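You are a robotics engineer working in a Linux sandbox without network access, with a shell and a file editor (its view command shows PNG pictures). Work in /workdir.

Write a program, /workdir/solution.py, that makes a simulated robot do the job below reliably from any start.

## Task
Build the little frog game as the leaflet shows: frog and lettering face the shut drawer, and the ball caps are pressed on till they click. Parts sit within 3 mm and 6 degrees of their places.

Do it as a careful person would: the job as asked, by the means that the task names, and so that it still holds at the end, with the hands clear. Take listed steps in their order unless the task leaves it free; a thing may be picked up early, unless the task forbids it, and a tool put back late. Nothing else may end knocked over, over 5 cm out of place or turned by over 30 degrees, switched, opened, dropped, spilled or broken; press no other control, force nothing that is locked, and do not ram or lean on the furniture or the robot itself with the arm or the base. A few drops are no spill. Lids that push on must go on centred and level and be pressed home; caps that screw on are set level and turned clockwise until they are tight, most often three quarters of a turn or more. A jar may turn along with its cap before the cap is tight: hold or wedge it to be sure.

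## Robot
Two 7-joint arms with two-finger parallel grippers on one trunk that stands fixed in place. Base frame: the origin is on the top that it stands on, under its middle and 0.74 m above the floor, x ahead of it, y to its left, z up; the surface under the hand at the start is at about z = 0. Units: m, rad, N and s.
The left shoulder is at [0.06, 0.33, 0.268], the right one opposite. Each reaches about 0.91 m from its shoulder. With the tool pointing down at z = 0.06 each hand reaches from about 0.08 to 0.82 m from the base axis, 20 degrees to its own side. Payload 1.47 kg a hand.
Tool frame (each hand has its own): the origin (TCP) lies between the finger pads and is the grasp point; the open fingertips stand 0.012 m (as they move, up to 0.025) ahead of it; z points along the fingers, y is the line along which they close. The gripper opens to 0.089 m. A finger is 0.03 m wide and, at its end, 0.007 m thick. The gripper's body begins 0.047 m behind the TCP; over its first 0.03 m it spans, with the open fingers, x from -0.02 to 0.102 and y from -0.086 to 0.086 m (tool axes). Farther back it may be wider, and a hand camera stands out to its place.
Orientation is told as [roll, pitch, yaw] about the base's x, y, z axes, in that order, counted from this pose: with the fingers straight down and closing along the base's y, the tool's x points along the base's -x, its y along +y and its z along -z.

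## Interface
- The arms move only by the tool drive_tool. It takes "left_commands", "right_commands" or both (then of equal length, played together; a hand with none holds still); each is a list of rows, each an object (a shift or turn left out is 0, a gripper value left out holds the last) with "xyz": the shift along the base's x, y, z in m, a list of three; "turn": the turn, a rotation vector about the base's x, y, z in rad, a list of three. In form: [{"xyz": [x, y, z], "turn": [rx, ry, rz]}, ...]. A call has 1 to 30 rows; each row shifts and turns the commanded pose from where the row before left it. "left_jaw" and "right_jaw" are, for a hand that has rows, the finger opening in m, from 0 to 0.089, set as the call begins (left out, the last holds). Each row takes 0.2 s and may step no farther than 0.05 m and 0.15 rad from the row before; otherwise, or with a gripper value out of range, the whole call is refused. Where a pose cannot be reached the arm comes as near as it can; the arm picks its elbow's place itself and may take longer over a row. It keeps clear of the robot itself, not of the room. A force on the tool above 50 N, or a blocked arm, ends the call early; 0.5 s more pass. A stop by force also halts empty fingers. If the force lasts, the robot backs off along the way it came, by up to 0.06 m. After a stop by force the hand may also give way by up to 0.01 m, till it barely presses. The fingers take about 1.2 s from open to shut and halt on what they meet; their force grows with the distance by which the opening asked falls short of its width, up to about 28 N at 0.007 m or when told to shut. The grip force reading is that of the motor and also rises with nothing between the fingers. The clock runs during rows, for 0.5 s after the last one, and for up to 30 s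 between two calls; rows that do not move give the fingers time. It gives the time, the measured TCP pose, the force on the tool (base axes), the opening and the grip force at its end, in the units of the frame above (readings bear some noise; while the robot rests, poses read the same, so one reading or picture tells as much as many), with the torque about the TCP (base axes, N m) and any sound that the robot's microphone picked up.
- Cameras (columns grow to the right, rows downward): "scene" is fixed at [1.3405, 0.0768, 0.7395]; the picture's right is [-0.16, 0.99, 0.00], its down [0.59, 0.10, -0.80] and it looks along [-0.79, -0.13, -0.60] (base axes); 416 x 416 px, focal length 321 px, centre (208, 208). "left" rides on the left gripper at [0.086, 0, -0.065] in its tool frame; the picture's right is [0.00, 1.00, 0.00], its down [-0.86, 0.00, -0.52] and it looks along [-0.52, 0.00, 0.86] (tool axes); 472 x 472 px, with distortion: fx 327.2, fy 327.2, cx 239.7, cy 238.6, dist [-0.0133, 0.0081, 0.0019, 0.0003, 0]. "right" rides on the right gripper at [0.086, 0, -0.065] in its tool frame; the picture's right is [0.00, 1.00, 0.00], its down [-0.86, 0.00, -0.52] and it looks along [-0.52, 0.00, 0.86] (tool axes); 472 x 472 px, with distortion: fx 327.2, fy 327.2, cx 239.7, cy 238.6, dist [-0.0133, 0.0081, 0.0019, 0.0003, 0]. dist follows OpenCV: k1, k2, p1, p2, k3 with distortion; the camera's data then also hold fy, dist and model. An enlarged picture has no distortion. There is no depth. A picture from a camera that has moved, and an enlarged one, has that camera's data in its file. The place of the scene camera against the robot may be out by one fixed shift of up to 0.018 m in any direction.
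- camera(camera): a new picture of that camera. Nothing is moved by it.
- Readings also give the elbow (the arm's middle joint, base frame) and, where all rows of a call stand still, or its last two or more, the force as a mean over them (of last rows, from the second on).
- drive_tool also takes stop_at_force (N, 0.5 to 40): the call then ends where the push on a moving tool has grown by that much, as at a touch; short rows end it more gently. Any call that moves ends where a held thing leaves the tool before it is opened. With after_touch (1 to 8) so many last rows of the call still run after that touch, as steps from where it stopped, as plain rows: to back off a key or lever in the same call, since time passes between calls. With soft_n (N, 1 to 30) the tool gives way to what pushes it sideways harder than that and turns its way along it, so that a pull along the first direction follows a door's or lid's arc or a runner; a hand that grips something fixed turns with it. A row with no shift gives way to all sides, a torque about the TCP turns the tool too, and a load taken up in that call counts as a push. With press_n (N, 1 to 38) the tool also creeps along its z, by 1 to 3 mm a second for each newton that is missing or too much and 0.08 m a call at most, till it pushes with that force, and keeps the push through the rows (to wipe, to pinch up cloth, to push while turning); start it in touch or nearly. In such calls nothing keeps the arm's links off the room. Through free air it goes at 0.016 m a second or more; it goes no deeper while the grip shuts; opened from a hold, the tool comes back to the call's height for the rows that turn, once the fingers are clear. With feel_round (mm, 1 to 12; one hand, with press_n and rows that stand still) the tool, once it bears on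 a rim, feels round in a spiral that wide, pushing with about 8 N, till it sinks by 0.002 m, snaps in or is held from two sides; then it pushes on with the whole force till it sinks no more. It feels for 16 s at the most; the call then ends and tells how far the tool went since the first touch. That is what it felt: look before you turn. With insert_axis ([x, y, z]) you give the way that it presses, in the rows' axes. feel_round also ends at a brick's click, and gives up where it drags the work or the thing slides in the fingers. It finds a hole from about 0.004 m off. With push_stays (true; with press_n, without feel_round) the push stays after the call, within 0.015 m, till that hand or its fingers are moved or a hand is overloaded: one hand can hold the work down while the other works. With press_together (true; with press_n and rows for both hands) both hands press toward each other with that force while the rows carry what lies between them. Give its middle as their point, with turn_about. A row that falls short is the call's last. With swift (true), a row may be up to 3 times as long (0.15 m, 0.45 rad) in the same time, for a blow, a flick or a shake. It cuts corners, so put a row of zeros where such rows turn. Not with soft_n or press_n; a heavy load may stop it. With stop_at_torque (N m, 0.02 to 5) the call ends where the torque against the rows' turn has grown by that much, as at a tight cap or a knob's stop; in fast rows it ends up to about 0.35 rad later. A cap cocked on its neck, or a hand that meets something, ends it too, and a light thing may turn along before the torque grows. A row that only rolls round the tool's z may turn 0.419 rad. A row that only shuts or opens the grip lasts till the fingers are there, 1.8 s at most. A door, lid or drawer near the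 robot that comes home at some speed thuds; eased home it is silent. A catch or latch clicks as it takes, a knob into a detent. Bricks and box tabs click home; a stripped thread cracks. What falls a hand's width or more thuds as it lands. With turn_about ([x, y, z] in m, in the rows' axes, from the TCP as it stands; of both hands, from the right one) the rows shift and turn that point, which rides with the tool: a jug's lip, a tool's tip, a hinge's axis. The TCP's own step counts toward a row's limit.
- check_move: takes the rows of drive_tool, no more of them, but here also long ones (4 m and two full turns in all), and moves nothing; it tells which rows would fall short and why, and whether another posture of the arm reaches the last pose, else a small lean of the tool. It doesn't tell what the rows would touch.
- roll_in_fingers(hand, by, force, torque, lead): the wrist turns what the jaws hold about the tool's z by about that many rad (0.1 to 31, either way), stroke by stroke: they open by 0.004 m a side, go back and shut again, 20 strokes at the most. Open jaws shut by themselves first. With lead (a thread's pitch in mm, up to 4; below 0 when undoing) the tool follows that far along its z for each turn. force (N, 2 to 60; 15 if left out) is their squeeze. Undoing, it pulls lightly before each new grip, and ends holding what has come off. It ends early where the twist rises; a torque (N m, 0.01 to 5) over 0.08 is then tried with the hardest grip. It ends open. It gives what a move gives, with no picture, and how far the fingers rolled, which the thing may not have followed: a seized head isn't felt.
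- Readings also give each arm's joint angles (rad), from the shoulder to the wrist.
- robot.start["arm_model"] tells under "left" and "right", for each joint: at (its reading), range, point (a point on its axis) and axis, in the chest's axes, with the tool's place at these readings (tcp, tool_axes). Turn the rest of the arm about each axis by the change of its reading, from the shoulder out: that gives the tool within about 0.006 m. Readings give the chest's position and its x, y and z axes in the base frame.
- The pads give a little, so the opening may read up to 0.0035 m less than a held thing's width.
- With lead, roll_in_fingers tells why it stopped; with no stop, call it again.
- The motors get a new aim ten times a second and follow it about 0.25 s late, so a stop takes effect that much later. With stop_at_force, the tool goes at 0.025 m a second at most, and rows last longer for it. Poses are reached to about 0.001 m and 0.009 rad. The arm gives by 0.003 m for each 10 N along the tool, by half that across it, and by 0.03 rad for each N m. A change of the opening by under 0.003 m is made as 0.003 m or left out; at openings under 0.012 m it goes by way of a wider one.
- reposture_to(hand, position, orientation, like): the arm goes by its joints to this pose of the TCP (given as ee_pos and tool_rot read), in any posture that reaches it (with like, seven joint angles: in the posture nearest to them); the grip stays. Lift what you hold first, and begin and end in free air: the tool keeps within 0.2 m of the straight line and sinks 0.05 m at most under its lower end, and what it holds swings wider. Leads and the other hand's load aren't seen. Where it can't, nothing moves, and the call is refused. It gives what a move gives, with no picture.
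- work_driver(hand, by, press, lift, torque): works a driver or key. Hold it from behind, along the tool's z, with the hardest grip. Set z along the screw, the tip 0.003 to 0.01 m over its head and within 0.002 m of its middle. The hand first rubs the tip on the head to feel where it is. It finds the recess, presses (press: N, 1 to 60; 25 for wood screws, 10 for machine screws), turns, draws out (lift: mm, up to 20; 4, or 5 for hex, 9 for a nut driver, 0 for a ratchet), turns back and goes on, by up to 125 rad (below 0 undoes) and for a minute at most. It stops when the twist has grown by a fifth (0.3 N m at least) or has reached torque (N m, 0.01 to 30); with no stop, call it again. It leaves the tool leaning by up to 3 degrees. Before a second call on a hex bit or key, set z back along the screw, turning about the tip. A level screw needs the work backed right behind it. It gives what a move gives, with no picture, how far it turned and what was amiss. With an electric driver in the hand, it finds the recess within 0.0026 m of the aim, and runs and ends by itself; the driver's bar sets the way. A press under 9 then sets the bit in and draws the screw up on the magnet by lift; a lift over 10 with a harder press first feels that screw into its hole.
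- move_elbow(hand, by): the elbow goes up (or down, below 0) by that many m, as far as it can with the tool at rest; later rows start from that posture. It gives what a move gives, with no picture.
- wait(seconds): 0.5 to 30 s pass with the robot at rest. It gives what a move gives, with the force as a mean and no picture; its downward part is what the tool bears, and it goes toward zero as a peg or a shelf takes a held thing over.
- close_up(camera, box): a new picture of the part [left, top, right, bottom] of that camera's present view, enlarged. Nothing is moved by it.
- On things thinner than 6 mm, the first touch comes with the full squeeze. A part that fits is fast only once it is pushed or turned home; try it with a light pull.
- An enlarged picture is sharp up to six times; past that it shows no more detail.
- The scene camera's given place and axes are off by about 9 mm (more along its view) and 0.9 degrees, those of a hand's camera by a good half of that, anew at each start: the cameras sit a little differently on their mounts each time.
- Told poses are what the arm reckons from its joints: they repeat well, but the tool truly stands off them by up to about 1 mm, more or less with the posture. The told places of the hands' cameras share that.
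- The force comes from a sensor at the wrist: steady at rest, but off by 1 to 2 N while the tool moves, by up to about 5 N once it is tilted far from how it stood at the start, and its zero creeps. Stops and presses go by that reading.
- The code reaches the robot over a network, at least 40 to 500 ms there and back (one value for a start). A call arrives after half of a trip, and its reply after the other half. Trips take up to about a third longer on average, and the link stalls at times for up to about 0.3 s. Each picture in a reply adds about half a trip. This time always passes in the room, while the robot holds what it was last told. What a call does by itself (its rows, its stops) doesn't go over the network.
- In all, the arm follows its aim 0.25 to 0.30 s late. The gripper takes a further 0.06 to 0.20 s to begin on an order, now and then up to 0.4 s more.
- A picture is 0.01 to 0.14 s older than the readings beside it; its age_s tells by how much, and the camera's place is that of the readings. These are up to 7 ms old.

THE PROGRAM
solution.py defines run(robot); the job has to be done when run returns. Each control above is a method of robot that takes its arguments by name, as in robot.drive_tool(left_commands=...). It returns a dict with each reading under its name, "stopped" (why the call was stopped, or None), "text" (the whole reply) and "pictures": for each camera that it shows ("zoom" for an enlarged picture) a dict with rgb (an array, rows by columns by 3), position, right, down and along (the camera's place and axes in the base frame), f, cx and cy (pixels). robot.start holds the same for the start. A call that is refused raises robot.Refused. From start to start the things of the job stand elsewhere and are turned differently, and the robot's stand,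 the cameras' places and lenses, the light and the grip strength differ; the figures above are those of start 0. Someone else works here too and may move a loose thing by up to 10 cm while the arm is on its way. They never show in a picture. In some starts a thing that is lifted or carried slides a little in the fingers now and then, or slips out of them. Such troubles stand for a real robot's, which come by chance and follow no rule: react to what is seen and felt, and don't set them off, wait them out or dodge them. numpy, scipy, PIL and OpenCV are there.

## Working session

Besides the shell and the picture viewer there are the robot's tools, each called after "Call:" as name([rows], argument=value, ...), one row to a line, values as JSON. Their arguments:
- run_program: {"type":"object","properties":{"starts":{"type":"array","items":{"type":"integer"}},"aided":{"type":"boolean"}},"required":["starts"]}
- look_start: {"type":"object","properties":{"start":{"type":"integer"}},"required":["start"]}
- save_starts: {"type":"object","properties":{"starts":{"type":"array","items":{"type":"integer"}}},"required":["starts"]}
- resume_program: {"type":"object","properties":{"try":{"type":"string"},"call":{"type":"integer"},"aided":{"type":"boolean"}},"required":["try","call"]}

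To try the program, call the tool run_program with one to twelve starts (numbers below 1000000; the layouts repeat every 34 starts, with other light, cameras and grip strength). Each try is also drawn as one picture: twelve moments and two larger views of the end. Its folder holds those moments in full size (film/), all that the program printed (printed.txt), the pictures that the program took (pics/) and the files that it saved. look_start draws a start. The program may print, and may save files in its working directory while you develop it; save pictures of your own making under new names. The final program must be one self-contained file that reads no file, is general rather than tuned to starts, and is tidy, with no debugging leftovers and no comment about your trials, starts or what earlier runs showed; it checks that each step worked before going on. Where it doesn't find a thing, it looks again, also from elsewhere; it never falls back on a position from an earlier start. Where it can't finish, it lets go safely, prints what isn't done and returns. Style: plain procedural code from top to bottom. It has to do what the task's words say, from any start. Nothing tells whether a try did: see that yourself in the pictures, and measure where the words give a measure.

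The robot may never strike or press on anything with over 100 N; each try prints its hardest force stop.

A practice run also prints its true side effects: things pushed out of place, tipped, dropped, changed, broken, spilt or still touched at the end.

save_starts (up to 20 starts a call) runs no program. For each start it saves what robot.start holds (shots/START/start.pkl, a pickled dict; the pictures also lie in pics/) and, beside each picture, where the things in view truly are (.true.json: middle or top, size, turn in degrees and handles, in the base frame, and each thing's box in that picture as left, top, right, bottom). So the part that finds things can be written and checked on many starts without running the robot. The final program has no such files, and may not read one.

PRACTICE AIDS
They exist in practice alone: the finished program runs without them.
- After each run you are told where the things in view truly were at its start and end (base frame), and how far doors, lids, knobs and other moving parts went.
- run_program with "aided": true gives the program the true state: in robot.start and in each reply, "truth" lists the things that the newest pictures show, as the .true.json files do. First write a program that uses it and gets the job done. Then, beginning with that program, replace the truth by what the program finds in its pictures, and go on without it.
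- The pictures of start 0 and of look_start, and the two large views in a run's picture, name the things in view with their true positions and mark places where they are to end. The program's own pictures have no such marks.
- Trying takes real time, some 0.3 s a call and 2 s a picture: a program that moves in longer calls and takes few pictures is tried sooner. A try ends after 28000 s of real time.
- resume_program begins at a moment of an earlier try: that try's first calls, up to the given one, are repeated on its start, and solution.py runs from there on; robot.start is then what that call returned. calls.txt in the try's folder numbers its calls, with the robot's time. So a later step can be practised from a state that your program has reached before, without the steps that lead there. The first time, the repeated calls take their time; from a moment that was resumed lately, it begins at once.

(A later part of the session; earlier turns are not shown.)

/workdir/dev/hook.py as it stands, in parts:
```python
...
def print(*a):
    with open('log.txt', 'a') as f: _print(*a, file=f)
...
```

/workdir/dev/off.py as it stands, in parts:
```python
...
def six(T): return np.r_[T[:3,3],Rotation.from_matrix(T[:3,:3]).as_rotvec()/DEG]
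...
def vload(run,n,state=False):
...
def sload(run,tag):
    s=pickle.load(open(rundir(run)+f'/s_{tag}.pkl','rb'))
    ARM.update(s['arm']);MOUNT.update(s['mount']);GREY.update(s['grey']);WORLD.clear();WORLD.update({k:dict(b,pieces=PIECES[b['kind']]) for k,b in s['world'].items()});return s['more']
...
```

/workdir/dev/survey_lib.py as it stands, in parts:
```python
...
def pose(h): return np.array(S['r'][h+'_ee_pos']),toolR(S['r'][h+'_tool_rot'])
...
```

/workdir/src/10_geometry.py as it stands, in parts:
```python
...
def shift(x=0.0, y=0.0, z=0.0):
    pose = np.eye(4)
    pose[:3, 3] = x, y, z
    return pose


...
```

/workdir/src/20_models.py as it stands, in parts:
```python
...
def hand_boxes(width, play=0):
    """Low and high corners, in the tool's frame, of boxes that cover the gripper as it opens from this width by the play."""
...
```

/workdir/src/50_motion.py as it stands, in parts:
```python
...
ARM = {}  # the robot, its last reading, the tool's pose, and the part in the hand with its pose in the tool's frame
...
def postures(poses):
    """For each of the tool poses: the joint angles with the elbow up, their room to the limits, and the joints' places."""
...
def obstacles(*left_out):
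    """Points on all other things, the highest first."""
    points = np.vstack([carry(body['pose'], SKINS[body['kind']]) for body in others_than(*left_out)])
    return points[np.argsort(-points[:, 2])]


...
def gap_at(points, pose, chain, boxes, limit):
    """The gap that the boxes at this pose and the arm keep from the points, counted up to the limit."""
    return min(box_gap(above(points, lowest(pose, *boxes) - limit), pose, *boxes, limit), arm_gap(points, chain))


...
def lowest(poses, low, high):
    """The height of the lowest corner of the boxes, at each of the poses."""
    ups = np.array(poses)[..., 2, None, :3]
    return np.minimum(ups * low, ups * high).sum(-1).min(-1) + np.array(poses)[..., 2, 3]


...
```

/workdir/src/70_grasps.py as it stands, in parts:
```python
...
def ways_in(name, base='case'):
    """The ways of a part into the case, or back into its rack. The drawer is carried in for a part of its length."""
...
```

```bash
cd /workdir; cat src/90_steps.py; cat dev/hook.py dev/full.py dev/drop.py dev/t.py dev/off.py dev/build.py
```

```text
# ---------------------------------------------------------------- the steps of the leaflet

def check_case():
    """Measures the case anew from above."""
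    for _ in visits(lookout(WORLD['case']['pose'][:3, 3], turn) for turn in (140, 220, 60)):
        if refit('case', [look()], BASE_TRIALS[2:]) and not confirm('case'):
            return calibrate_scene()
        find_again('case')
    raise Failed('the case could not be measured')


def walk_case(path):
    start = path[0]
    grasp = take('case', lambda: walking_grasp(path) if apart(WORLD['case'], body_of('case', start)) < 12 else None)
    if grasp:
        post = inv(grasp['hold'])[:3, 3]
        drive([pose @ inv(ARM['hold']) for pose in strokes_along(grasp['path'], post)], stop_at_force=22)
        let_go(grasp['jaw'])
    check_case()


def clear_lane():
    """Moves small parts and the case till the drawer has a free way in."""
    for _ in range(16):
        path, in_way = plan_lane()
        trace('lane', len(path), six(inv(path[0]) @ path[-1]), in_way)
        if not in_way and len(path) == 1:
            return
        for name in in_way:
            move_aside(name, swept_area(path))
        if len(path) > 1:
            walk_case(path[:14])
        else:
            check_case()
    raise Failed('the way for the drawer could not be cleared')


def fetch(name):
    """Picks a part up so that it can go in; where no grasp allows that, it is first put down at a better place."""
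    for _ in range(4):
        if name == 'drawer':
            clear_lane()
        if take(name, lambda: grasp_for(name, ways_in(name))):
            return lift()
        move_aside(name, corners_of(WORLD['case']))
    raise Failed(f'no grasp was found for the {name}')


def knob_grasp(way):
    return grasp_for('drawer', [(0, [WORLD['drawer']['pose']] + way)], options=grasps(PINCHES['knob']))


def shut_drawer():
    """Eases the drawer shut, with the open fingers against its front on both sides of the knob."""
    grasp = approach('drawer', lambda: knob_grasp([WORLD['case']['pose'] @ seats('drawer')[0]]))
    if not grasp:
        raise Failed("the drawer's front is out of reach")
    shut = WORLD['case']['pose'] @ seats('drawer')[0]
    drive([shut @ shift(y=-6) @ inv(grasp['hold'])], 3, stop_at_force=5)
    drive([shut @ shift(y=12) @ inv(grasp['hold'])], 1, stop_at_force=3)
    trace('shut', six(inv(shut) @ ARM['tool'] @ grasp['hold']))
    back = shift(*-15 * shut[:3, 1]) @ ARM['tool']
    drive([back, back @ shift(z=-STAND_OFF)], 15)
    WORLD['drawer'].update(seat=seats('drawer')[0], pose=shut)


def open_drawer():
    """Draws the drawer right out by its knob and sets it on the table; where it catches, it is eased to and fro."""
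    def way_out():
        return [WORLD['case']['pose'] @ shift(0, -305 - HOVER, height) for height in (FLOOR, 0)]

    for name in lying_in(carry(WORLD['case']['pose'], LANE), 16):
        move_aside(name, carry(WORLD['case']['pose'], LANE))
    if not take('drawer', lambda: knob_grasp(way_out())):
        raise Failed("the drawer's knob is out of reach")
    out, down = (pose @ inv(ARM['hold']) for pose in way_out())
    for force in (4, 4, 6, 6, 9, 9):
        if not drive([out], 2.5, stop_at_force=force):
            drive([down], 2.5, stop_at_force=4)
            break
        check_grip()
        drive([shift(*12 * WORLD['case']['pose'][:3, 1]) @ ARM['tool']], 2.5, stop_at_force=4)
    let_go(ARM['grasp']['jaw'])
    check_case()
    find_again('drawer')
    note_base('drawer')


def at_seat(name):
    """Whether a part, as last seen, is in its place in the case."""
    body, case = WORLD[name], WORLD['case']['pose']
    return any(norm(body['pose'][:3, 3] - (case @ seat)[:3, 3]) < 2.6 and norm(turn_between(body['pose'], case @ seat)) < 9 * DEG
               for seat in seats(name))


LEAST_SCORE = {'bridge': 0.28}  # seen from above, the glossy sides of a bridge look grey


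def seen_near_seat(name, views, trials):
    """Corrects the pose of a part in the case; tells whether the views show it."""
    body = WORLD[name]
    found = best_fit(body, views, others_than(name), trials, WORLD['case']['pose'])
    trace('seat', name, len(views), found['score'], sum(m['total'] for m in found['matches']), six(inv(body['pose']) @ found['pose']))
    seen = found['score'] > LEAST_SCORE.get(body['kind'], 0.5)
    if seen:
        body.update(pose=found['pose'], seat=inv(WORLD['case']['pose']) @ found['pose'])
    return seen


def check_seat(name, views):
    """Makes sure that a part sits in its place, with a closer look where the views leave a doubt."""
    body, planned = WORLD[name], WORLD[name]['seat']
    if seen_near_seat(name, views, SEAT_TRIALS[:1]) and at_seat(name):
        return
    trace('DOUBT', name)
    body.update(seat=planned, pose=WORLD['case']['pose'] @ planned)
    middle, radius = extent(body)
    views = close_views(middle, radius + 70)
    if not refit('case', views[:-1] or views):
        check_case()
    trials = SEAT_TRIALS + [(40, (2, 40, 0.5, 0.004, 0.004, 0.02))] * (name == 'drawer')
    if not seen_near_seat(name, views, trials):
        find_again(name)
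    note_base(name)
    if not at_seat(name):
        raise Failed(f"the {name} isn't in its place")


def note_base(name):
    """Counts a part as being in the case, or not, by where it was last seen. A cap counts only once it was pressed on."""
    body = WORLD[name]
    seat = inv(WORLD['case']['pose']) @ body['pose']
    if name == 'drawer':
        inside = abs(seat[0, 3]) < 6 and -260 < seat[1, 3] < -100 and abs(yaw_of(seat)) < 0.1
    else:
        inside = at_seat(name) and (body['kind'] != 'cap' or body.get('pressed'))
    body.update(base='case' if inside else None, seat=seat, pressed=inside)


def fell_through(name):
    """Whether a part may have gone through a hole of the deck: it was seen down there, or isn't seen anywhere."""
    body = WORLD[name]
    corners = carry(inv(WORLD['case']['pose']), corners_of(body))
    sunk = abs(corners.mean(0)[:2]).max() < 100 and corners[:, 2].min() < DECK - 16
    return body['kind'] in ('cap', 'post') and (body.get('searches') == 1 if body.get('lost') else sunk)


def take_stock(name):
    """Frees the hand and makes sure of where a part is. The drawer is taken out for one that may lie in it."""
    body = WORLD[name]
    if ARM['held']:
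        free_hand()
    if WORLD['drawer'].get('base') and fell_through(name):
        open_drawer()
        body.update(lost=True, pose=shift(*extent(WORLD['drawer'])[0]))
    if body.get('lost'):
        find_again(name)
    if not body.get('base'):
        note_base(name)


def fit_part(name):
    """Does one step of the leaflet; after any mishap it takes stock and tries again."""
    body, trouble = WORLD[name], None
    for _ in range(12):
        if body.get('searches', 0) > 2:
            break
        try:
            take_stock(name)
            if body['base'] != 'case':
                fetch(name)
                put_in(name)
            if name == 'drawer' and not at_seat(name):
                shut_drawer()
            views = [look()]
            refit('case', views)
            return check_seat(name, views)
        except (Failed, ARM['robot'].Refused) as mishap:
            trace('TROUBLE', mishap)
            trouble = mishap
    raise Failed(trouble)


def inspect_game():
    """Looks the finished game over; gives the parts that aren't in their places."""
    views = close_views(*extent(WORLD['case']))
    refit('case', views[:-1] or views)
    amiss = []
    for name in PARTS:
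        try:
            check_seat(name, views)
        except Failed:
            amiss.append(name)
    return amiss


def clear_hand():
    """Lets go of anything that is still held, and takes the hand up and away."""
    for release in (free_hand, lay_anywhere):
        if ARM['held']:
            with contextlib.suppress(Failed, ARM['robot'].Refused):
                release()
    with contextlib.suppress(Failed, ARM['robot'].Refused):
        travel(raised(ARM['tool'], 300))


def run(robot):
    begin(robot)
    to_do = list(PARTS)
    try:
        survey()
        for _ in range(3):
            while to_do:
                fit_part(to_do[0])
                to_do.pop(0)
            to_do = inspect_game()
            if not to_do:
                break
    except (Failed, robot.Refused) as trouble:
        print(f'Stopped: {trouble}.')
    clear_hand()
    undone = [name for name in PARTS if name in to_do or not at_seat(name)]
    print('Not done: ' + ', '.join(undone) + '.' if undone else 'The game is built.')
# ---- development hooks
import pickle as _pickle, time as _time, glob as _glob, traceback as _tb
np.set_printoptions(precision=1, suppress=True, linewidth=200)
_print = print
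def print(*a):
    with open('log.txt', 'a') as f: _print(*a, file=f)
DEV = dict(calls=0, views=0, truth=None, quiet=False)
def six(T): return np.r_[T[:3,3], Rotation.from_matrix(T[:3,:3]).as_rotvec()/DEG]
_KIND={'game case':'case','score drawer':'drawer','frog':'frog','ball cap':'cap','mill wheel':'wheel','mill post':'post','bridge':'bridge','back board':'back','side board':'side','leaflet':'leaflet'}
def true_body(t):
    k=_KIND[t['name']];c=1000*np.array(t['centre']);T=flat(c[0],c[1],t['yaw']*DEG,c[2])
    if k=='leaflet': return body_of(k,flat(c[0],c[1],t['yaw']*DEG)@shift(0,-96.5,0))
    if k=='cap' and t['tilt']>45: T=T@spin(PI/2*Y_AXIS)
    co=corners_of(body_of(k,np.eye(4)));m=(co.min(0)+co.max(0))/2
    if k=='case': m[2]=88.5
    return body_of(k,T@shift(*-m))
class _Proxy:
    def __init__(s, robot): s._r = robot; s.start = robot.start; s.Refused = robot.Refused
    def __getattr__(s, name):
        f = getattr(s._r, name)
        def call(**kw):
            DEV['calls'] += 1
            r = f(**kw)
            if r.get('truth'): DEV['truth'] = r['truth']
            if name in ('camera', 'close_up'): return r
            extra = [l for l in r['text'].split('\n') if l.split(':')[0] not in r and 'joints allow' not in l and l.strip()]
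            opts = {k: (round(v, 4) if isinstance(v, float) else v) for k, v in kw.items() if 'commands' not in k and k not in ('position', 'orientation', 'like')}
            print('   #%d %.0fs %s' % (DEV['calls'], r['time_s'], name[:5]), len(kw.get('right_commands', [])), opts or '', 1000*np.array(r['right_ee_pos']), 'F', np.array(r['right_force']),
                  'w %.1f' % (1000*r['right_width']), 'j', np.array(r['right_joint angles'])[[2, 6]], (r['stopped'] or '')[:95], extra or '', 'HEARD ' + r['heard'] if r.get('heard') else '')
            return r
        return call
_look = look
def look(camera='right', middle=None, radius=None):
    DEV['truth'] = None
    v = _look(camera, middle, radius); DEV['views'] += 1; v['n'] = DEV['views']
    _pickle.dump(dict(view={k: (x if k != 'rgb' else x.astype(np.float16)) for k, x in v.items() if k not in ('masks', 'screens')}, joints=ARM['reading']['right_joint angles'], tool=ARM['tool'], width=ARM['width'], truth=DEV['truth'], grey=dict(GREY), mount=dict(MOUNT),
        world={k: _lean(b) for k, b in WORLD.items()}, held=ARM['held'], hold=ARM['hold'], call=DEV['calls']), open('v_%03d.pkl' % DEV['views'], 'wb'))
    print('   #%d view %d %s' % (DEV['calls'], DEV['views'], camera))
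    return v
def _lean(b): return {k: x for k, x in b.items() if k not in ('matches', 'pieces')}
def save_state(tag, **more):
    print('=== STATE', tag, 'call', DEV['calls'])
    arm = {k: x for k, x in ARM.items() if k not in ('robot', 'reading')}
    _pickle.dump(dict(arm=arm, world={k: _lean(b) for k, b in WORLD.items()}, mount=MOUNT, grey=GREY, dev=dict(DEV), more=more), open('s_%s.pkl' % tag, 'wb'))
def load_state(robot, run, tag):
    a = str(run).split('.')
    s = _pickle.load(open(_glob.glob('/workdir/runs/%03d_start%s/s_%s.pkl' % (int(a[0]), a[1] if len(a) > 1 else '*', tag))[0], 'rb'))
    ARM.update(s['arm'], robot=robot); ARM.setdefault('heard', ''); ARM.setdefault('used', []); MOUNT.update(s['mount']); GREY.update(s['grey']); DEV.update(s['dev'])
    WORLD.clear(); WORLD.update({k: dict(b, pieces=PIECES[b['kind']]) for k, b in s['world'].items()})
    if 'offset' not in ARM:
        lens = frame(ARM['lens'][:3, :3], LENS_PLACE); ARM.update(lens=lens, offset=(told_eye(ARM['start']['pictures']['right']) @ inv(lens) - forward([ARM['start']['arm_model']['right']['at']])[0][0])[:3, 3])
    if robot is not None: note(robot.start)
    return s['more']
def trace(*a): print('  *', *[round(float(x), 2) if isinstance(x, float) else x for x in a])
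def truth(kind):
    look()
    return [(np.array(t['centre'])*1000, t['yaw'], t.get('tilt')) for t in DEV['truth'] or [] if _KIND[t['name']] == kind]
def load_view(robot, run, tag, n):
    load_state(robot, run, tag); a = str(run).split('.')
    d = _pickle.load(open('/workdir/runs/%03d_start%s/v_%03d.pkl' % (int(a[0]), a[1], n), 'rb'))
    WORLD.clear(); WORLD.update({k: dict(b, pieces=PIECES[b['kind']]) for k, b in d['world'].items()})
    ARM.update(held=d['held'], hold=d['hold']); DEV.update(calls=d['call'], views=n)
    if d['held']: ARM.update(grasp=dict(hold=d['hold'], width=d['width'], jaw=d['width'] + 14, cost=0), origin=dict(WORLD[d['held']]))
_fit_part, _run, _find_again, _examine = fit_part, run, find_again, examine
def fit_part(name):
    save_state(name.replace(' ', ''))
    try: _fit_part(name)
    except Failed as e:
        trace('GAVE UP', name, e, truth(WORLD[name]['kind'])); _print('gave up', name); raise
def run(robot):
    try: _run(_Proxy(robot))
    except Exception: print(_tb.format_exc()); _print('EXC', _tb.format_exc()[-200:])
    print('=== END')
def find_again(name):
    trace('AGAIN', name); save_state('again%d' % DEV['calls']); old = WORLD[name]['pose']; _find_again(name); trace('AGAIN found', name, six(WORLD[name]['pose']), 'moved', WORLD[name]['pose'][:2, 3] - old[:2, 3])
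def examine(name, spot):
    b = _examine(name, spot); trace('AGAIN examined', spot, b['merit'], b['score']); return b
# practice only: lets parts fall on their way, to try the recovery
DROP = dict(parts=[], skip=False, done=set(), rng=None)
exec(open('/workdir/dev/drop_plan.py').read())
class _Skip(Exception): pass
_travel, _fit_part2, _begin, _free_hand = travel, fit_part, begin, free_hand
def begin(robot):
    _begin(robot); seed = int(abs(robot.start['right_ee_pos'][0]) * 1e6 + robot.start['pictures']['scene']['rgb'].sum()) % 100000
    DROP['rng'] = np.random.default_rng(seed); plan_drops(DROP, DROP['rng']); trace('DROPS', DROP['parts'])
def tell(name):
    seen = []
    for cam in ('scene', 'right'):
        look(cam); seen += [str((np.array(t['centre']) * 1000).round()) + ' yaw %s tilt %s' % (t['yaw'], t.get('tilt')) for t in DEV['truth'] or [] if _KIND[t['name']] == WORLD[name]['kind']]
    trace('TRUTH', name, sorted(set(seen)))
def travel(goal, jaw=None):
    name = ARM['held']
    if name in DROP['parts'] and name not in DROP['done'] and DROP.get('step') == name:
        DROP['done'].add(name); over, down = free_route(goal); poses = thinned(over + down); k = DROP['rng'].integers(1, len(poses) + 1)
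        drive(poses[:k]); w = min(89, ARM['width'] + 12) / 1000; trace('DROP', name, k, len(poses), ARM['tool'][:3, 3])
        drive(poses[k:k + 2] or [shift(z=1) @ ARM['tool']], right_jaw=w); stay(5); tell(name)
        raise Failed('DROPPED')
    _travel(goal, jaw)
def free_hand():
    name = ARM['held']
    try: _free_hand()
    finally:
        if DROP['skip'] and name in DROP['done']: tell(name); save_state('fallen_' + name.replace(' ', '')); raise _Skip()
def fit_part(name):
    DROP['step'] = name
    try: _fit_part2(name)
    except _Skip: pass
    except Failed:
        if ARM['held']: raise
        WORLD[name]['lost'] = True; DROP['skip_end'] = True
_inspect_game = inspect_game
def inspect_game(): return [] if DROP['skip'] or DROP.get('skip_end') else _inspect_game()
def run(robot):
    a=open('/workdir/dev/t_arg').read().split()
    load_state(_Proxy(robot),a[0],a[1])
    try:
        for name in [n.replace('_',' ') for n in a[2:]]:
            if '=' in name or '(' in name: exec(name.replace(' ','_').replace('~',' ')); continue
            _fit_part(name); _print('done',name)
    except Failed as e: _print('FAILED',e)
    except Exception: print(_tb.format_exc()); _print('EXC', _tb.format_exc()[-400:])
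    clear_hand()
"""offline helpers: exec src into this namespace"""
import glob,pickle,sys,time,json
for _f in sorted(glob.glob('/workdir/src/[0-9]*.py')): exec(compile(open(_f).read(),_f,'exec'))
np.set_printoptions(precision=2,suppress=True,linewidth=170)
def kload(run,tag):
    P=pickle.load(open(glob.glob(f'/workdir/runs/{run}*/k_{tag}.pkl')[0],'rb'));h=P['hand'];r=P['reading']
    hh=h if h!='scene' else 'right'
    T=frame(Rotation.from_euler('xyz',r[hh+'_tool_rot']).as_matrix()@np.diag([-1.,1,-1]),1000*np.array(r[hh+'_ee_pos']))
    if h not in GREY: GREY[h]=table_grey(pickle.load(open('/workdir/shots/0/start.pkl','rb'))['pictures'][h]);MOUNT.setdefault(h,np.eye(4))
    return view_of(P,h,hand_body(T,r[hh+'_width']*1000))
def draw(view,bodies,others=[],size=520,txt='',found=True):
    k=size/view['size'];im=cv2.resize((255*(view['rgb'][:,:,::-1]/255)**.75).astype(np.uint8),(size,size),interpolation=cv2.INTER_CUBIC)
    for b in bodies:
        p,n,c=outline(dict(view,screens=[s for s in view['screens'] if 'kind' not in s]),b,[o for o in others+bodies if o is not b])
        for q in (project(view,carry(b['pose'],p))+.5)*k-.5: cv2.circle(im,tuple((q*16).astype(int)),20,(255,0,255),-1,cv2.LINE_AA,4)
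        for m in b.get('matches',[]):
            if m['view'] is view and found:
                for q in (m['pixels']+.5)*k-.5: cv2.circle(im,tuple((q*16).astype(int)),12,(255,255,0),-1,cv2.LINE_AA,4)
    cv2.putText(im,txt,(4,14),0,.5,(0,255,255),1);return im
def sheet(ims,cols,f='/tmp/a.png'):
    h=max(i.shape[0] for i in ims);w=max(i.shape[1] for i in ims)
    ims=[np.pad(i,((0,h-i.shape[0]),(0,w-i.shape[1]),(0,0))) for i in ims]
    while len(ims)%cols: ims.append(np.zeros_like(ims[0]))
    cv2.imwrite(f,np.vstack([np.hstack(ims[i:i+cols]) for i in range(0,len(ims),cols)]))
def six(T): return np.r_[T[:3,3],Rotation.from_matrix(T[:3,:3]).as_rotvec()/DEG]
def ortho(view,T,lim,px=520,grid=5):
    """view re-projected on the x-y plane of T"""
    a0,a1,b0,b1=lim;s=max(a1-a0,b1-b0)/px
    A,B=np.meshgrid(np.arange(a0,a1,s),np.arange(b1,b0,-s))
    im=sample(view['rgb'],project(view,carry(T,np.dstack([A,B,0*A]))))[:,:,::-1]
    im=(255*(im/255.)**.6).astype(np.uint8).copy();o=im.copy()
    for k in np.arange(np.ceil(a0/grid)*grid,a1,grid):
        x=int(round((k-a0)/s));cv2.line(o,(x,0),(x,9999),(255,255,0),1);[cv2.putText(i,'%g'%k,(x+2,12),0,0.38,(255,0,255),1) for i in(im,o)]
    for k in np.arange(np.ceil(b0/grid)*grid,b1,grid):
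        y=int(round((b1-k)/s));cv2.line(o,(0,y),(9999,y),(255,255,0),1);[cv2.putText(i,'%g'%k,(2,y-2),0,0.38,(255,0,255),1) for i in(im,o)]
    return cv2.addWeighted(im,0.75,o,0.25,0)
XZ=spin(PI/2*X_AXIS); YZ=spin(PI/2*Z_AXIS)@XZ
def rundir(run):
    a=str(run).split('.');return glob.glob('/workdir/runs/%03d_start%s'%(int(a[0]),a[1] if len(a)>1 else '*'))[0]
def startof(run): return int(rundir(run).split('start')[1])
class FakeRobot:
    def __init__(s,n): s.start=pickle.load(open(f'/workdir/shots/{n}/start.pkl','rb'))
KIND={'game case':'case','score drawer':'drawer','frog':'frog','ball cap':'cap','mill wheel':'wheel','mill post':'post','bridge':'bridge','back board':'back','side board':'side','leaflet':'leaflet'}
def true_body(t):
    k=KIND[t['name']];c=1000*np.array(t['centre']);T=flat(c[0],c[1],t['yaw']*DEG,c[2])
    if k=='leaflet': return body_of(k,flat(c[0],c[1],t['yaw']*DEG)@shift(0,-96.5,0))
    if k=='cap' and t['tilt']>45: T=T@spin(PI/2*Y_AXIS)
    co=corners_of(body_of(k,np.eye(4)));m=(co.min(0)+co.max(0))/2
    if k=='case': m[2]=88.5
    return body_of(k,T@shift(*-m))
def truth_of(n):
    return [true_body(t) for t in json.load(open(f'/workdir/shots/{n%34}/pics/000_scene.true.json'))['things']]
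def vload(run,n,state=False):
    d=pickle.load(open(rundir(run)+f'/v_{n:03d}.pkl','rb'));v=d['view'];v['rgb']=v['rgb'].astype(np.float32)
    GREY.update(d['grey'])
    if state:
        MOUNT.update(d['mount']);WORLD.clear();WORLD.update({k:body_of(*b) if type(b) is tuple else dict(b,pieces=PIECES[b['kind']]) for k,b in d['world'].items()});ARM.update(held=d['held'],hold=d['hold'],tool=d['tool'],width=d['width'])
    v['masks']=colour_masks(np.log(v['rgb']+4)-GREY[v['camera']]);v['screens']=[hand_body(d['tool'],d['width'])];v['d']=d
    if v['camera']=='scene' and 'joints' in d:
        if 'start' not in ARM: ARM['start']=FakeRobot(0).start
        v['screens'].append(arm_body(forward([d['joints']])[2][0],d['tool']))
    if d['held']: v['screens'].append(body_of(d['held'].split()[0],d['tool']@d['hold']))
    return v
def sload(run,tag):
    s=pickle.load(open(rundir(run)+f'/s_{tag}.pkl','rb'))
    ARM.update(s['arm']);MOUNT.update(s['mount']);GREY.update(s['grey']);WORLD.clear();WORLD.update({k:dict(b,pieces=PIECES[b['kind']]) for k,b in s['world'].items()});return s['more']
def nviews(run): return len(glob.glob(rundir(run)+'/v_*.pkl'))
SYM={'cap':360,'wheel':180,'post':180,'bridge':180}
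def errs(tr):
    o=[]
    for k,b in WORLD.items():
        c=[t for t in tr if t['kind']==b['kind']]
        if not c: continue
        t=min(c,key=lambda t:norm(extent(t)[0]-extent(b)[0]));d=norm(extent(t)[0]-extent(b)[0])
        ax=2 if b['kind']=='cap' else 0
        a=(np.arctan2(*b['pose'][1::-1,ax])-np.arctan2(*t['pose'][1::-1,ax]))/DEG;m=SYM.get(b['kind'],360);a=(a+m/2)%m-m/2
        o.append('%s %.0f/%.0f'%(k,d,a)+('(%.2f)'%b['merit'] if 'merit' in b else '')+(' !!!' if d>8 or abs(a)>12 else ''))
    return '  '.join(o)+' missing %s'%[p for p in PARTS if p not in WORLD]
def world_from_truth(n):
    begin(FakeRobot(n))
    for b in truth_of(n):
        k=b['kind'];name=k if k in('case','leaflet') else new_name(k)
        if k=='cap': b['pose']=b['pose']@spin(PI*Z_AXIS) if b['pose'][2,0]<0 else b['pose']
        if k in('cap','wheel','frog','drawer'): b['pose'][2,3]-=corners_of(b)[:,2].min()
        WORLD[name]=b
    WORLD['board rack']=body_of('board rack',WORLD['back']['pose']@inv(SLOTS['board rack'][0][1]))
    WORLD['peg rack']=body_of('peg rack',WORLD['post 1']['pose']@inv(SLOTS['peg rack'][0][1]))
import glob,sys,re
s=''.join(open(f).read() for f in sorted(glob.glob('/workdir/src/[0-9]*.py')))
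if len(sys.argv)==1: s=re.sub(r'(?m)^ +trace\(.*\n','',s)
for f in sys.argv[1:]: s+='\n\n'+open('/workdir/dev/'+f+'.py').read()
compile(s,'solution.py','exec');open('/workdir/solution.py','w').write(s);print(len(s.split('\n')),'lines')
```

```bash
cd /workdir; grep -n "STATE drawer" runs/042_start301/log.txt; sed -n '/STATE drawer/,$p' runs/042_start301/log.txt | cut -c1-200 | head -90
```

```text
27:=== STATE drawer call 25
=== STATE drawer call 25
  * lane 10 [ -1.9 102.9   0.    0.    0.   10. ] ['frog']
  * grasp frog 1.39 [   0.    -2.1   31.6 -110.4 -110.4  -29.6] 60 None
   #26 73s drive 20 {'right_jaw': 0.06} [ 475.2 -341.1  234. ] F [-0.4  0.6  0.5] w 60.0 j [-0.4 -2.2]   
   #27 79s drive 4 {'stop_at_force': 10, 'right_jaw': 0.06} [ 475.4 -341.    92.2] F [-0.4  0.5  0.5] w 60.0 j [-0.3 -2.4]   
   #28 view 13 right
  * confirm frog 0.92 0.94 [ 0.4  0.9 -0.1 -0.   0.  -0.8]
   #29 83s drive 3 {'stop_at_force': 5} [ 469.8 -305.6   31.2] F [-0.7  0.7  0.6] w 60.0 j [-0.3 -2.5]   
   #30 85s drive 2 {'right_jaw': 0.0} [ 470.1 -305.7   31.6] F [-0.8  0.9  0.6] w 46.0 j [-0.3 -2.5]   
   #31 86s drive 1  [ 470.1 -305.8   31.6] F [-1.   0.7  0.4] w 46.0 j [-0.3 -2.5]   
   #32 88s drive 1 {'stop_at_force': 15} [ 469.6 -305.6   56.3] F [-0.5  1.1 -1.4] w 46.0 j [-0.3 -2.4]   
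   #33 92s drive 15  [ 229.5 -210.8  115.4] F [-0.3  1.2 -1.8] w 46.0 j [-0.1 -2.4]   
   #34 95s drive 2 {'stop_at_force': 10} [ 230.1 -209.5   62.2] F [-0.3  1.  -1.7] w 46.0 j [-0.2 -2.5]   
   #35 view 14 right
  * hold 1 0.78 [-0.1 -0.1 -0.2  0.2 -0.8  0. ]
   #36 99s drive 15 {'stop_at_force': 3} [ 228.8 -210.2   32.2] F [-0.4  1.1 -1.9] w 46.0 j [-0.2 -2.7] stopped in row 15 (right hand): the force on the tool changed by as much as was asked; the comm 
  * follow [-0.4  0.5  0.6  0.2 -0.2 -0.4]
   #37 101s drive 2 {'right_jaw': 0.06} [ 228.8 -210.3   32.1] F [-0.5  1.2  0.2] w 59.6 j [-0.2 -2.7]   
   #38 102s drive 1  [ 228.8 -210.3   32.1] F [-0.5  1.1  0.1] w 59.6 j [-0.2 -2.7]   
   #39 104s drive 4 {'stop_at_force': 15} [ 248.9 -231.2   78.7] F [-0.4  1.1  0.2] w 59.6 j [-0.2 -2.6]   
  * grasp case -0.0 [-109.   99.  159. -180.   -0.    0.] 36 None
   #40 108s drive 11 {'right_jaw': 0.036} [ 473.  -215.8  235.8] F [-0.2  0.3  0.2] w 35.6 j [ 0.  -1.8]   
   #41 109s drive 1 {'stop_at_force': 10, 'right_jaw': 0.036} [ 473.3 -215.6  229.8] F [0.1 0.3 0.3] w 35.6 j [ 0.  -1.8]   
   #42 view 15 right
  * refit case right 0.95 134 [-0.2  0.2 -0.1  0.1  0.   0. ]
   #43 114s drive 3 {'stop_at_force': 5} [ 472.7 -215.4  158.5] F [0.1 0.2 0.5] w 35.6 j [ 0.  -1.8]   
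   #44 115s drive 2 {'right_jaw': 0.0} [ 472.7 -215.4  158.5] F [0.7 0.6 0.4] w 22.0 j [ 0.  -1.8]   
   #45 116s drive 1  [ 472.7 -215.4  158.5] F [0.5 0.5 0.6] w 22.0 j [ 0.  -1.8]   
   #46 131s drive 30 {'stop_at_force': 22} [ 413.6 -262.5  157.7] F [2.9 2.7 0.7] w 22.8 j [-0.  -1.9]   
   #47 138s drive 14 {'stop_at_force': 22} [ 407.8 -268.4  157.8] F [3.  3.8 0.4] w 22.4 j [-0.1 -2. ]   
   #48 140s drive 2 {'right_jaw': 0.036} [ 407.9 -268.5  157.8] F [0.4 0.2 0.4] w 36.0 j [-0.1 -2. ]   
   #49 141s drive 1  [ 407.9 -268.5  157.8] F [0.4 0.3 0.2] w 36.0 j [-0.1 -2. ]   
   #50 144s drive 4 {'stop_at_force': 15} [ 407.3 -269.8  213.3] F [0.5 0.4 0. ] w 36.0 j [-0.1 -2. ]   
   #51 150s drive 23 {'right_jaw': 0.089} [ 510.9 -139.7  309.7] F [0.5 0.1 0.1] w 88.8 j [0.3 0.6]   
   #52 view 16 right
  * refit case right 0.94 242 [-2.9 -2.   0.   0.   0.  -1. ]
   #53 view 17 right
  * refit case right 0.95 242 [0.1 0.  0.1 0.  0.  0. ]
   #54 view 18 scene
   #55 view 19 scene
  * lane 1 [-0.  0.  0.  0.  0.  0.] []
  * grasp drawer 0.22 [  34.    30.    35.6  127.3 -127.3    0. ] 19 None
   #56 164s drive 30 {'right_jaw': 0.019} [ 677.2 -321.4  234. ] F [0.4 0.3 0.8] w 18.8 j [-0.1  2.3]   
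   #57 166s drive 3 {'right_jaw': 0.019} [ 687.3 -345.6  226.3] F [0.2 0.2 0.3] w 18.8 j [-0.1  2.5]   
   #58 171s drive 4 {'stop_at_force': 10, 'right_jaw': 0.019} [ 687.9 -346.   105.4] F [0.4 0.3 0.2] w 18.8 j [-0.1  2.5]   
   #59 view 20 right
  * confirm drawer 0.93 0.94 [1.4 0.1 0.  0.  0.  0.1]
   #60 175s drive 3 {'stop_at_force': 5} [ 688.6 -347.3   35.6] F [0.2 0.3 0.5] w 18.8 j [-0.1  2.4]   
   #61 177s drive 2 {'right_jaw': 0.0} [ 688.3 -347.3   35.3] F [-0.6  0.3  1.4] w 4.8 j [-0.1  2.4]   
   #62 178s drive 1  [ 688.3 -347.3   35.3] F [0.2 0.5 0.8] w 4.8 j [-0.1  2.4]   
   #63 180s drive 1 {'stop_at_force': 15} [ 688.2 -347.6   60.2] F [ 0.3  0.2 -1.7] w 4.8 j [-0.1  2.4]   
   #64 187s drive 30  [677.  -92.4 252.4] F [ 0.2  0.4 -1.7] w 4.8 j [0.2 1. ]   
   #65 191s drive 16  [612.5  57.6 252.1] F [ 0.3  0.4 -1.4] w 4.8 j [0.4 0.1]   
   #66 200s drive 6 {'stop_at_force': 10} [635.3  71.8  46.7] F [0.9 0.3 0.4] w 4.8 j [0.4 0.1]   
   #67 201s move_ 0 {'hand': 'right', 'by': 0.3} [635.3  71.6  46. ] F [ 0.2  0.2 -0.4] w 4.8 j [0.2 0.1]   
   #68 view 21 right
   #69 view 22 scene
  * refit case scene 0.83 291 [-0.2 -0.   0.1  0.1 -0.  -0. ]
  * hold 2 0.91 [-1.5  0.7  2.1  0.6  3.6  0.4]
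  * TROUBLE the drawer has no way in as it is held
   #70 203s drive 2 {'right_jaw': 0.0} [635.4  71.5  45.9] F [ 0.1  0.4 -0.3] w 4.8 j [0.2 0.1]   
   #71 204s drive 1  [635.4  71.5  45.9] F [ 0.4  0.5 -0.3] w 4.8 j [0.2 0.1]   
   #72 211s drive 26  [ 425.3 -122.5  314.2] F [ 0.1  0.1 -1.6] w 4.8 j [0.1 2.2]   
   #73 214s drive 2 {'stop_at_force': 10} [ 424.  -124.9  259.7] F [ 0.3 -0.1 -1.5] w 4.8 j [0.1 2.1]   
   #74 view 23 right
   #75 view 24 scene
  * hold 2 0.94 [-5.2  0.4  0.3  0.5 20.4  0.1]
  * TROUBLE there is no place for the drawer
   #76 216s drive 2 {'right_jaw': 0.0} [ 424.1 -124.9  259.8] F [ 0.3 -0.1 -1.5] w 4.8 j [0.1 2.1]   
   #77 217s drive 1  [ 424.1 -124.9  259.8] F [ 0.3 -0.1 -1.7] w 4.8 j [0.1 2.1]   
Traceback (most recent call last):
  File "solution.py", line 2252, in run
    try: _run(_Proxy(robot))
         ~~~~^^^^^^^^^^^^^^^
  File "solution.py", line 2168, in run
    fit_part(to_do[0])
    ~~~~~~~~^^^^^^^^^^
  File "solution.py", line 2289, in fit_part
    try: _fit_part2(name)
         ~~~~~~~~~~^^^^^^
  File "solution.py", line 2248, in fit_part
    try: _fit_part(name)
         ~~~~~~~~~^^^^^^
  File "solution.py", line 2123, in fit_part
    take_stock(name)
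    ~~~~~~~~~~^^^^^^
  File "solution.py", line 2106, in take_stock
    free_hand()
    ~~~~~~~~~^^
  File "solution.py", line 2284, in free_hand
```

```bash
cd /workdir; for d in runs/034* runs/036* runs/038* runs/042*; do echo -n "${d#runs/} "; sed -n '/STATE drawer/,/STATE frog/p' $d/log.txt | awk '/grasp drawer/{g=$0} /\* hold/ && g!=""{gsub(/  +/," ",g); gsub(/  +/," "); split(g,a,"[][]"); split($0,b,"[][]"); print a[2] " | " b[2]; exit}'; done | cut -c1-110
```

```text
034_start13  -34. 30. 35.6 127.3 -127.3 0.  | -0.4 -1.2 -0.5 -0.3 0.2 -0. 
034_start14  34. 30. 35.6 127.3 127.3 -0.  | -0.3 0.9 0.1 -0.5 0.3 -0.4
034_start16  34. 30. 35.6 127.3 127.3 -0.  | -0.4 0.3 1. -0.9 -2.8 -0. 
034_start17 -34. 30. 35.6 127.3 127.3 -0.  | -0.6 0.1 0. 0.2 0.2 -0.1
034_start18  -34. 27.7 36.7 119.3 -119.3 15.7 |  1.1 0.3 -0.1 -0.3 0.2 0.2
034_start19  34. 27.7 36.7 119.3 -119.3 15.7 |  0.2 0.7 -0.2 -0. 0.2 -0.1
034_start20  34. 30. 35.6 127.3 127.3 -0.  | -0. 0.8 0.2 -0.4 0.1 -0.3
034_start21  -34. 30. 35.6 127.3 -127.3 0.  | -0.1 0.3 0.1 -0.2 -0.3 -0. 
036_start56  34. 30. 35.6 127.3 -127.3 0.  | -2.1 0.6 1.1 0.4 3.8 0.2
036_start57  34. 30. 35.6 127.3 -127.3 0.  |  0.4 0.1 -0.5 0.2 -0. 0.1
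036_start58  -34. 30. 35.6 127.3 -127.3 0.  | -0.5 -0.2 0.4 0.1 1.5 0.1
036_start59  -34. 30. 35.6 127.3 -127.3 0.  | -0.8 -0.3 -0.7 -0.2 1.7 0.2
036_start60  34. 30. 35.6 127.3 -127.3 0.  | -0.9 0.4 -0.3 -0. 1.9 -0.2
036_start61  34. 30. 35.6 127.3 -127.3 0.  | -0.7 0.5 -0.3 -0. 0.9 0. 
036_start62  -34. 30. 35.6 127.3 -127.3 0.  |  0.4 -0.3 -0.4 -0. 0.1 -0.1
036_start63 -34. 30. 35.6 127.3 127.3 -0.  | -0.7 -0.2 0.2 0.3 -0.2 0.1
036_start64  34. 30. 35.6 127.3 -127.3 0.  | -0.3 0.4 -0.3 0.5 -0.1 -0. 
036_start65  34. 30. 35.6 127.3 -127.3 0.  | -0.2 0.7 -0.6 0.3 0.1 0.2
036_start66 -34. 30. 35.6 127.3 127.3 -0.  | -0.7 -0.2 1.2 0.3 0.5 0.2
036_start67  34. 30. 35.6 127.3 -127.3 0.  | -0.3 0.9 -0.1 0.4 -0.4 0.4
038_start200  -34. 30. 35.6 127.3 -127.3 0.  |  0.3 -0.1 -0.4 -0.2 -0.1 0.1
038_start201  34. 30. 35.6 127.3 -127.3 0.  |  0. 0.5 -0.5 0.4 0.2 0.1
038_start202 -34. 30. 35.6 127.3 127.3 -0.  | -0.6 -0.4 0.4 0.3 0.3 0.3
038_start203  34. 30. 35.6 127.3 -127.3 0.  | -0.4 0.6 0.3 0.4 -0.3 0.1
038_start204  34. 30. 35.6 127.3 127.3 -0.  | -0.3 0.1 0.5 -0.2 -0. -0.1
038_start205  -34. 27.7 36.7 119.3 -119.3 15.7 |  0.1 -0.5 -0.6 -0.2 0.2 -0.1
038_start206  34. 30. 35.6 127.3 -127.3 0.  |  0.2 0.1 0. 0.2 -0.1 -0. 
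038_start207  -34. 58.5 35.2 119.3 -119.3 15.7 |  0.6 -0.3 -0.3 -0.2 0.4 0.1
038_start208  34. 30. 35.6 127.3 -127.3 0.  | -0.8 -0.1 -0.3 -0.1 1.2 -0.1
038_start209  34. 30. 35.6 127.3 -127.3 0.  | -0.1 0.4 0.3 0.4 -0.3 0.1
038_start210  34. 30. 35.6 127.3 -127.3 0.  |  0.2 0.5 0.1 0.2 -0.1 0.1
038_start211  34. 30. 35.6 127.3 -127.3 0.  |  1.5 0.6 -0.2 0.8 -6.1 0.2
042_start300  -34. 30. 35.6 127.3 -127.3 0.  | -0.3 -0.8 2.4 -0.1 3.2 -0.1
042_start301  34. 30. 35.6 127.3 -127.3 0.  | -1.5 0.7 2.1 0.6 3.6 0.4
042_start302 -34. 30. 35.6 127.3 127.3 -0.  |  0.1 -0.3 -0. 0.4 -0.2 0.2
042_start303  34. 30. 35.6 127.3 -127.3 0.  | -0. 0.3 -0. 0.4 -0. 0. 
042_start304 -34. 30. 35.6 127.3 127.3 -0.  | -0.7 -0.6 0.5 0.3 0.3 0.4
042_start305  34. 30. 35.6 127.3 -127.3 0.  | -1.3 0.6 0.4 0.8 2.4 0.2
042_start306  34. 30. 35.6 127.3 127.3 -0.  | -0.2 0.3 0.4 -0.2 -0.2 -0. 
042_start307  -34. 27.7 36.7 119.3 -119.3 15.7 | -0.2 -0.5 -0.7 -0.2 0.2 -0.1
042_start308  34. 30. 35.6 127.3 -127.3 0.  |  0. 0. -0.6 0.3 -0. 0. 
042_start309  -34. 58.5 35.2 119.3 -119.3 15.7 | -3.4 -0. -0.9 -0. 0.3 0.2
042_start310  34. 30. 35.6 127.3 127.3 -0.  | -0.1 -0.1 -0. -0.1 -0.5 0.1
042_start311  34. 30. 35.6 127.3 -127.3 0.  |  1.6 0.2 -0.1 0.7 -6.1 -0.1
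```

```bash
cd /workdir; cat > /tmp/q.py <<'E'
exec(open('dev/off.py').read())
def trace(*a): print(*a)
sload('42.301','drawer')
v=vload('42.301',23,True)
d=v['d']
ARM['grasp']=dict(hold=d['hold'],width=5,jaw=19,cost=0)
print(six(ARM['hold']))
ways=ways_in('drawer');pts=obstacles()
for cost,poses in ways:
    path=[pose@inv(ARM['hold']) for pose in poses[::-1]];path+= [path[0]@shift(z=-25),path[0]@shift(z=-55)]
    j,room,ch=postures(path)
    print(cost,room,lowest(path[0],*hand_boxes(5)),[round(gap_at(pts,p,c,hand_boxes(5,6),8),1) for p,c in zip(path,ch)], j[-3])
E
python /tmp/q.py
```

```text
[  30.01   34.56   35.75  126.04 -125.17   -4.96]
0.125 [ 0.64  0.75  0.53 -0.13  0.7   0.77] 21.70400634387722 [np.float64(8.0), np.float64(8.0), np.float64(8.0), np.float64(8.0), np.float64(8.0), np.float64(8.0)] [ 0.62  1.27  0.    0.55 -0.01  1.4  -0.02]
0.25770097670924114 [ 0.67  0.78  0.49 -0.13  0.73  0.8 ] 21.69539360582483 [np.float64(8.0), np.float64(8.0), np.float64(8.0), np.float64(8.0), np.float64(8.0), np.float64(8.0)] [ 0.62  1.27  0.    0.55 -0.01  1.4  -0.02]
0.4614012021036814 [ 0.7   0.75  0.45 -0.13  0.76  0.83] 21.686780867772438 [np.float64(8.0), np.float64(8.0), np.float64(8.0), np.float64(8.0), np.float64(8.0), np.float64(8.0)] [ 0.62  1.27  0.    0.55 -0.01  1.4  -0.02]
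0.7513148009015777 [ 0.74  0.68  0.4  -0.13  0.79  0.84] 21.678168129720046 [np.float64(8.0), np.float64(8.0), np.float64(8.0), np.float64(8.0), np.float64(8.0), np.float64(8.0)] [ 0.62  1.27  0.    0.55 -0.01  1.4  -0.02]
1.142655897821187 [ 0.78  0.61  0.36 -0.13  0.79  0.75] 21.669555391667654 [np.float64(8.0), np.float64(8.0), np.float64(8.0), np.float64(8.0), np.float64(8.0), np.float64(8.0)] [ 0.62  1.27  0.    0.55 -0.01  1.4  -0.02]
1.6506386175807666 [ 0.72  0.54  0.31 -0.13  0.7   0.66] 21.660942653615262 [np.float64(8.0), np.float64(8.0), np.float64(8.0), np.float64(8.0), np.float64(8.0), np.float64(8.0)] [ 0.62  1.27  0.    0.55 -0.01  1.4  -0.02]
```

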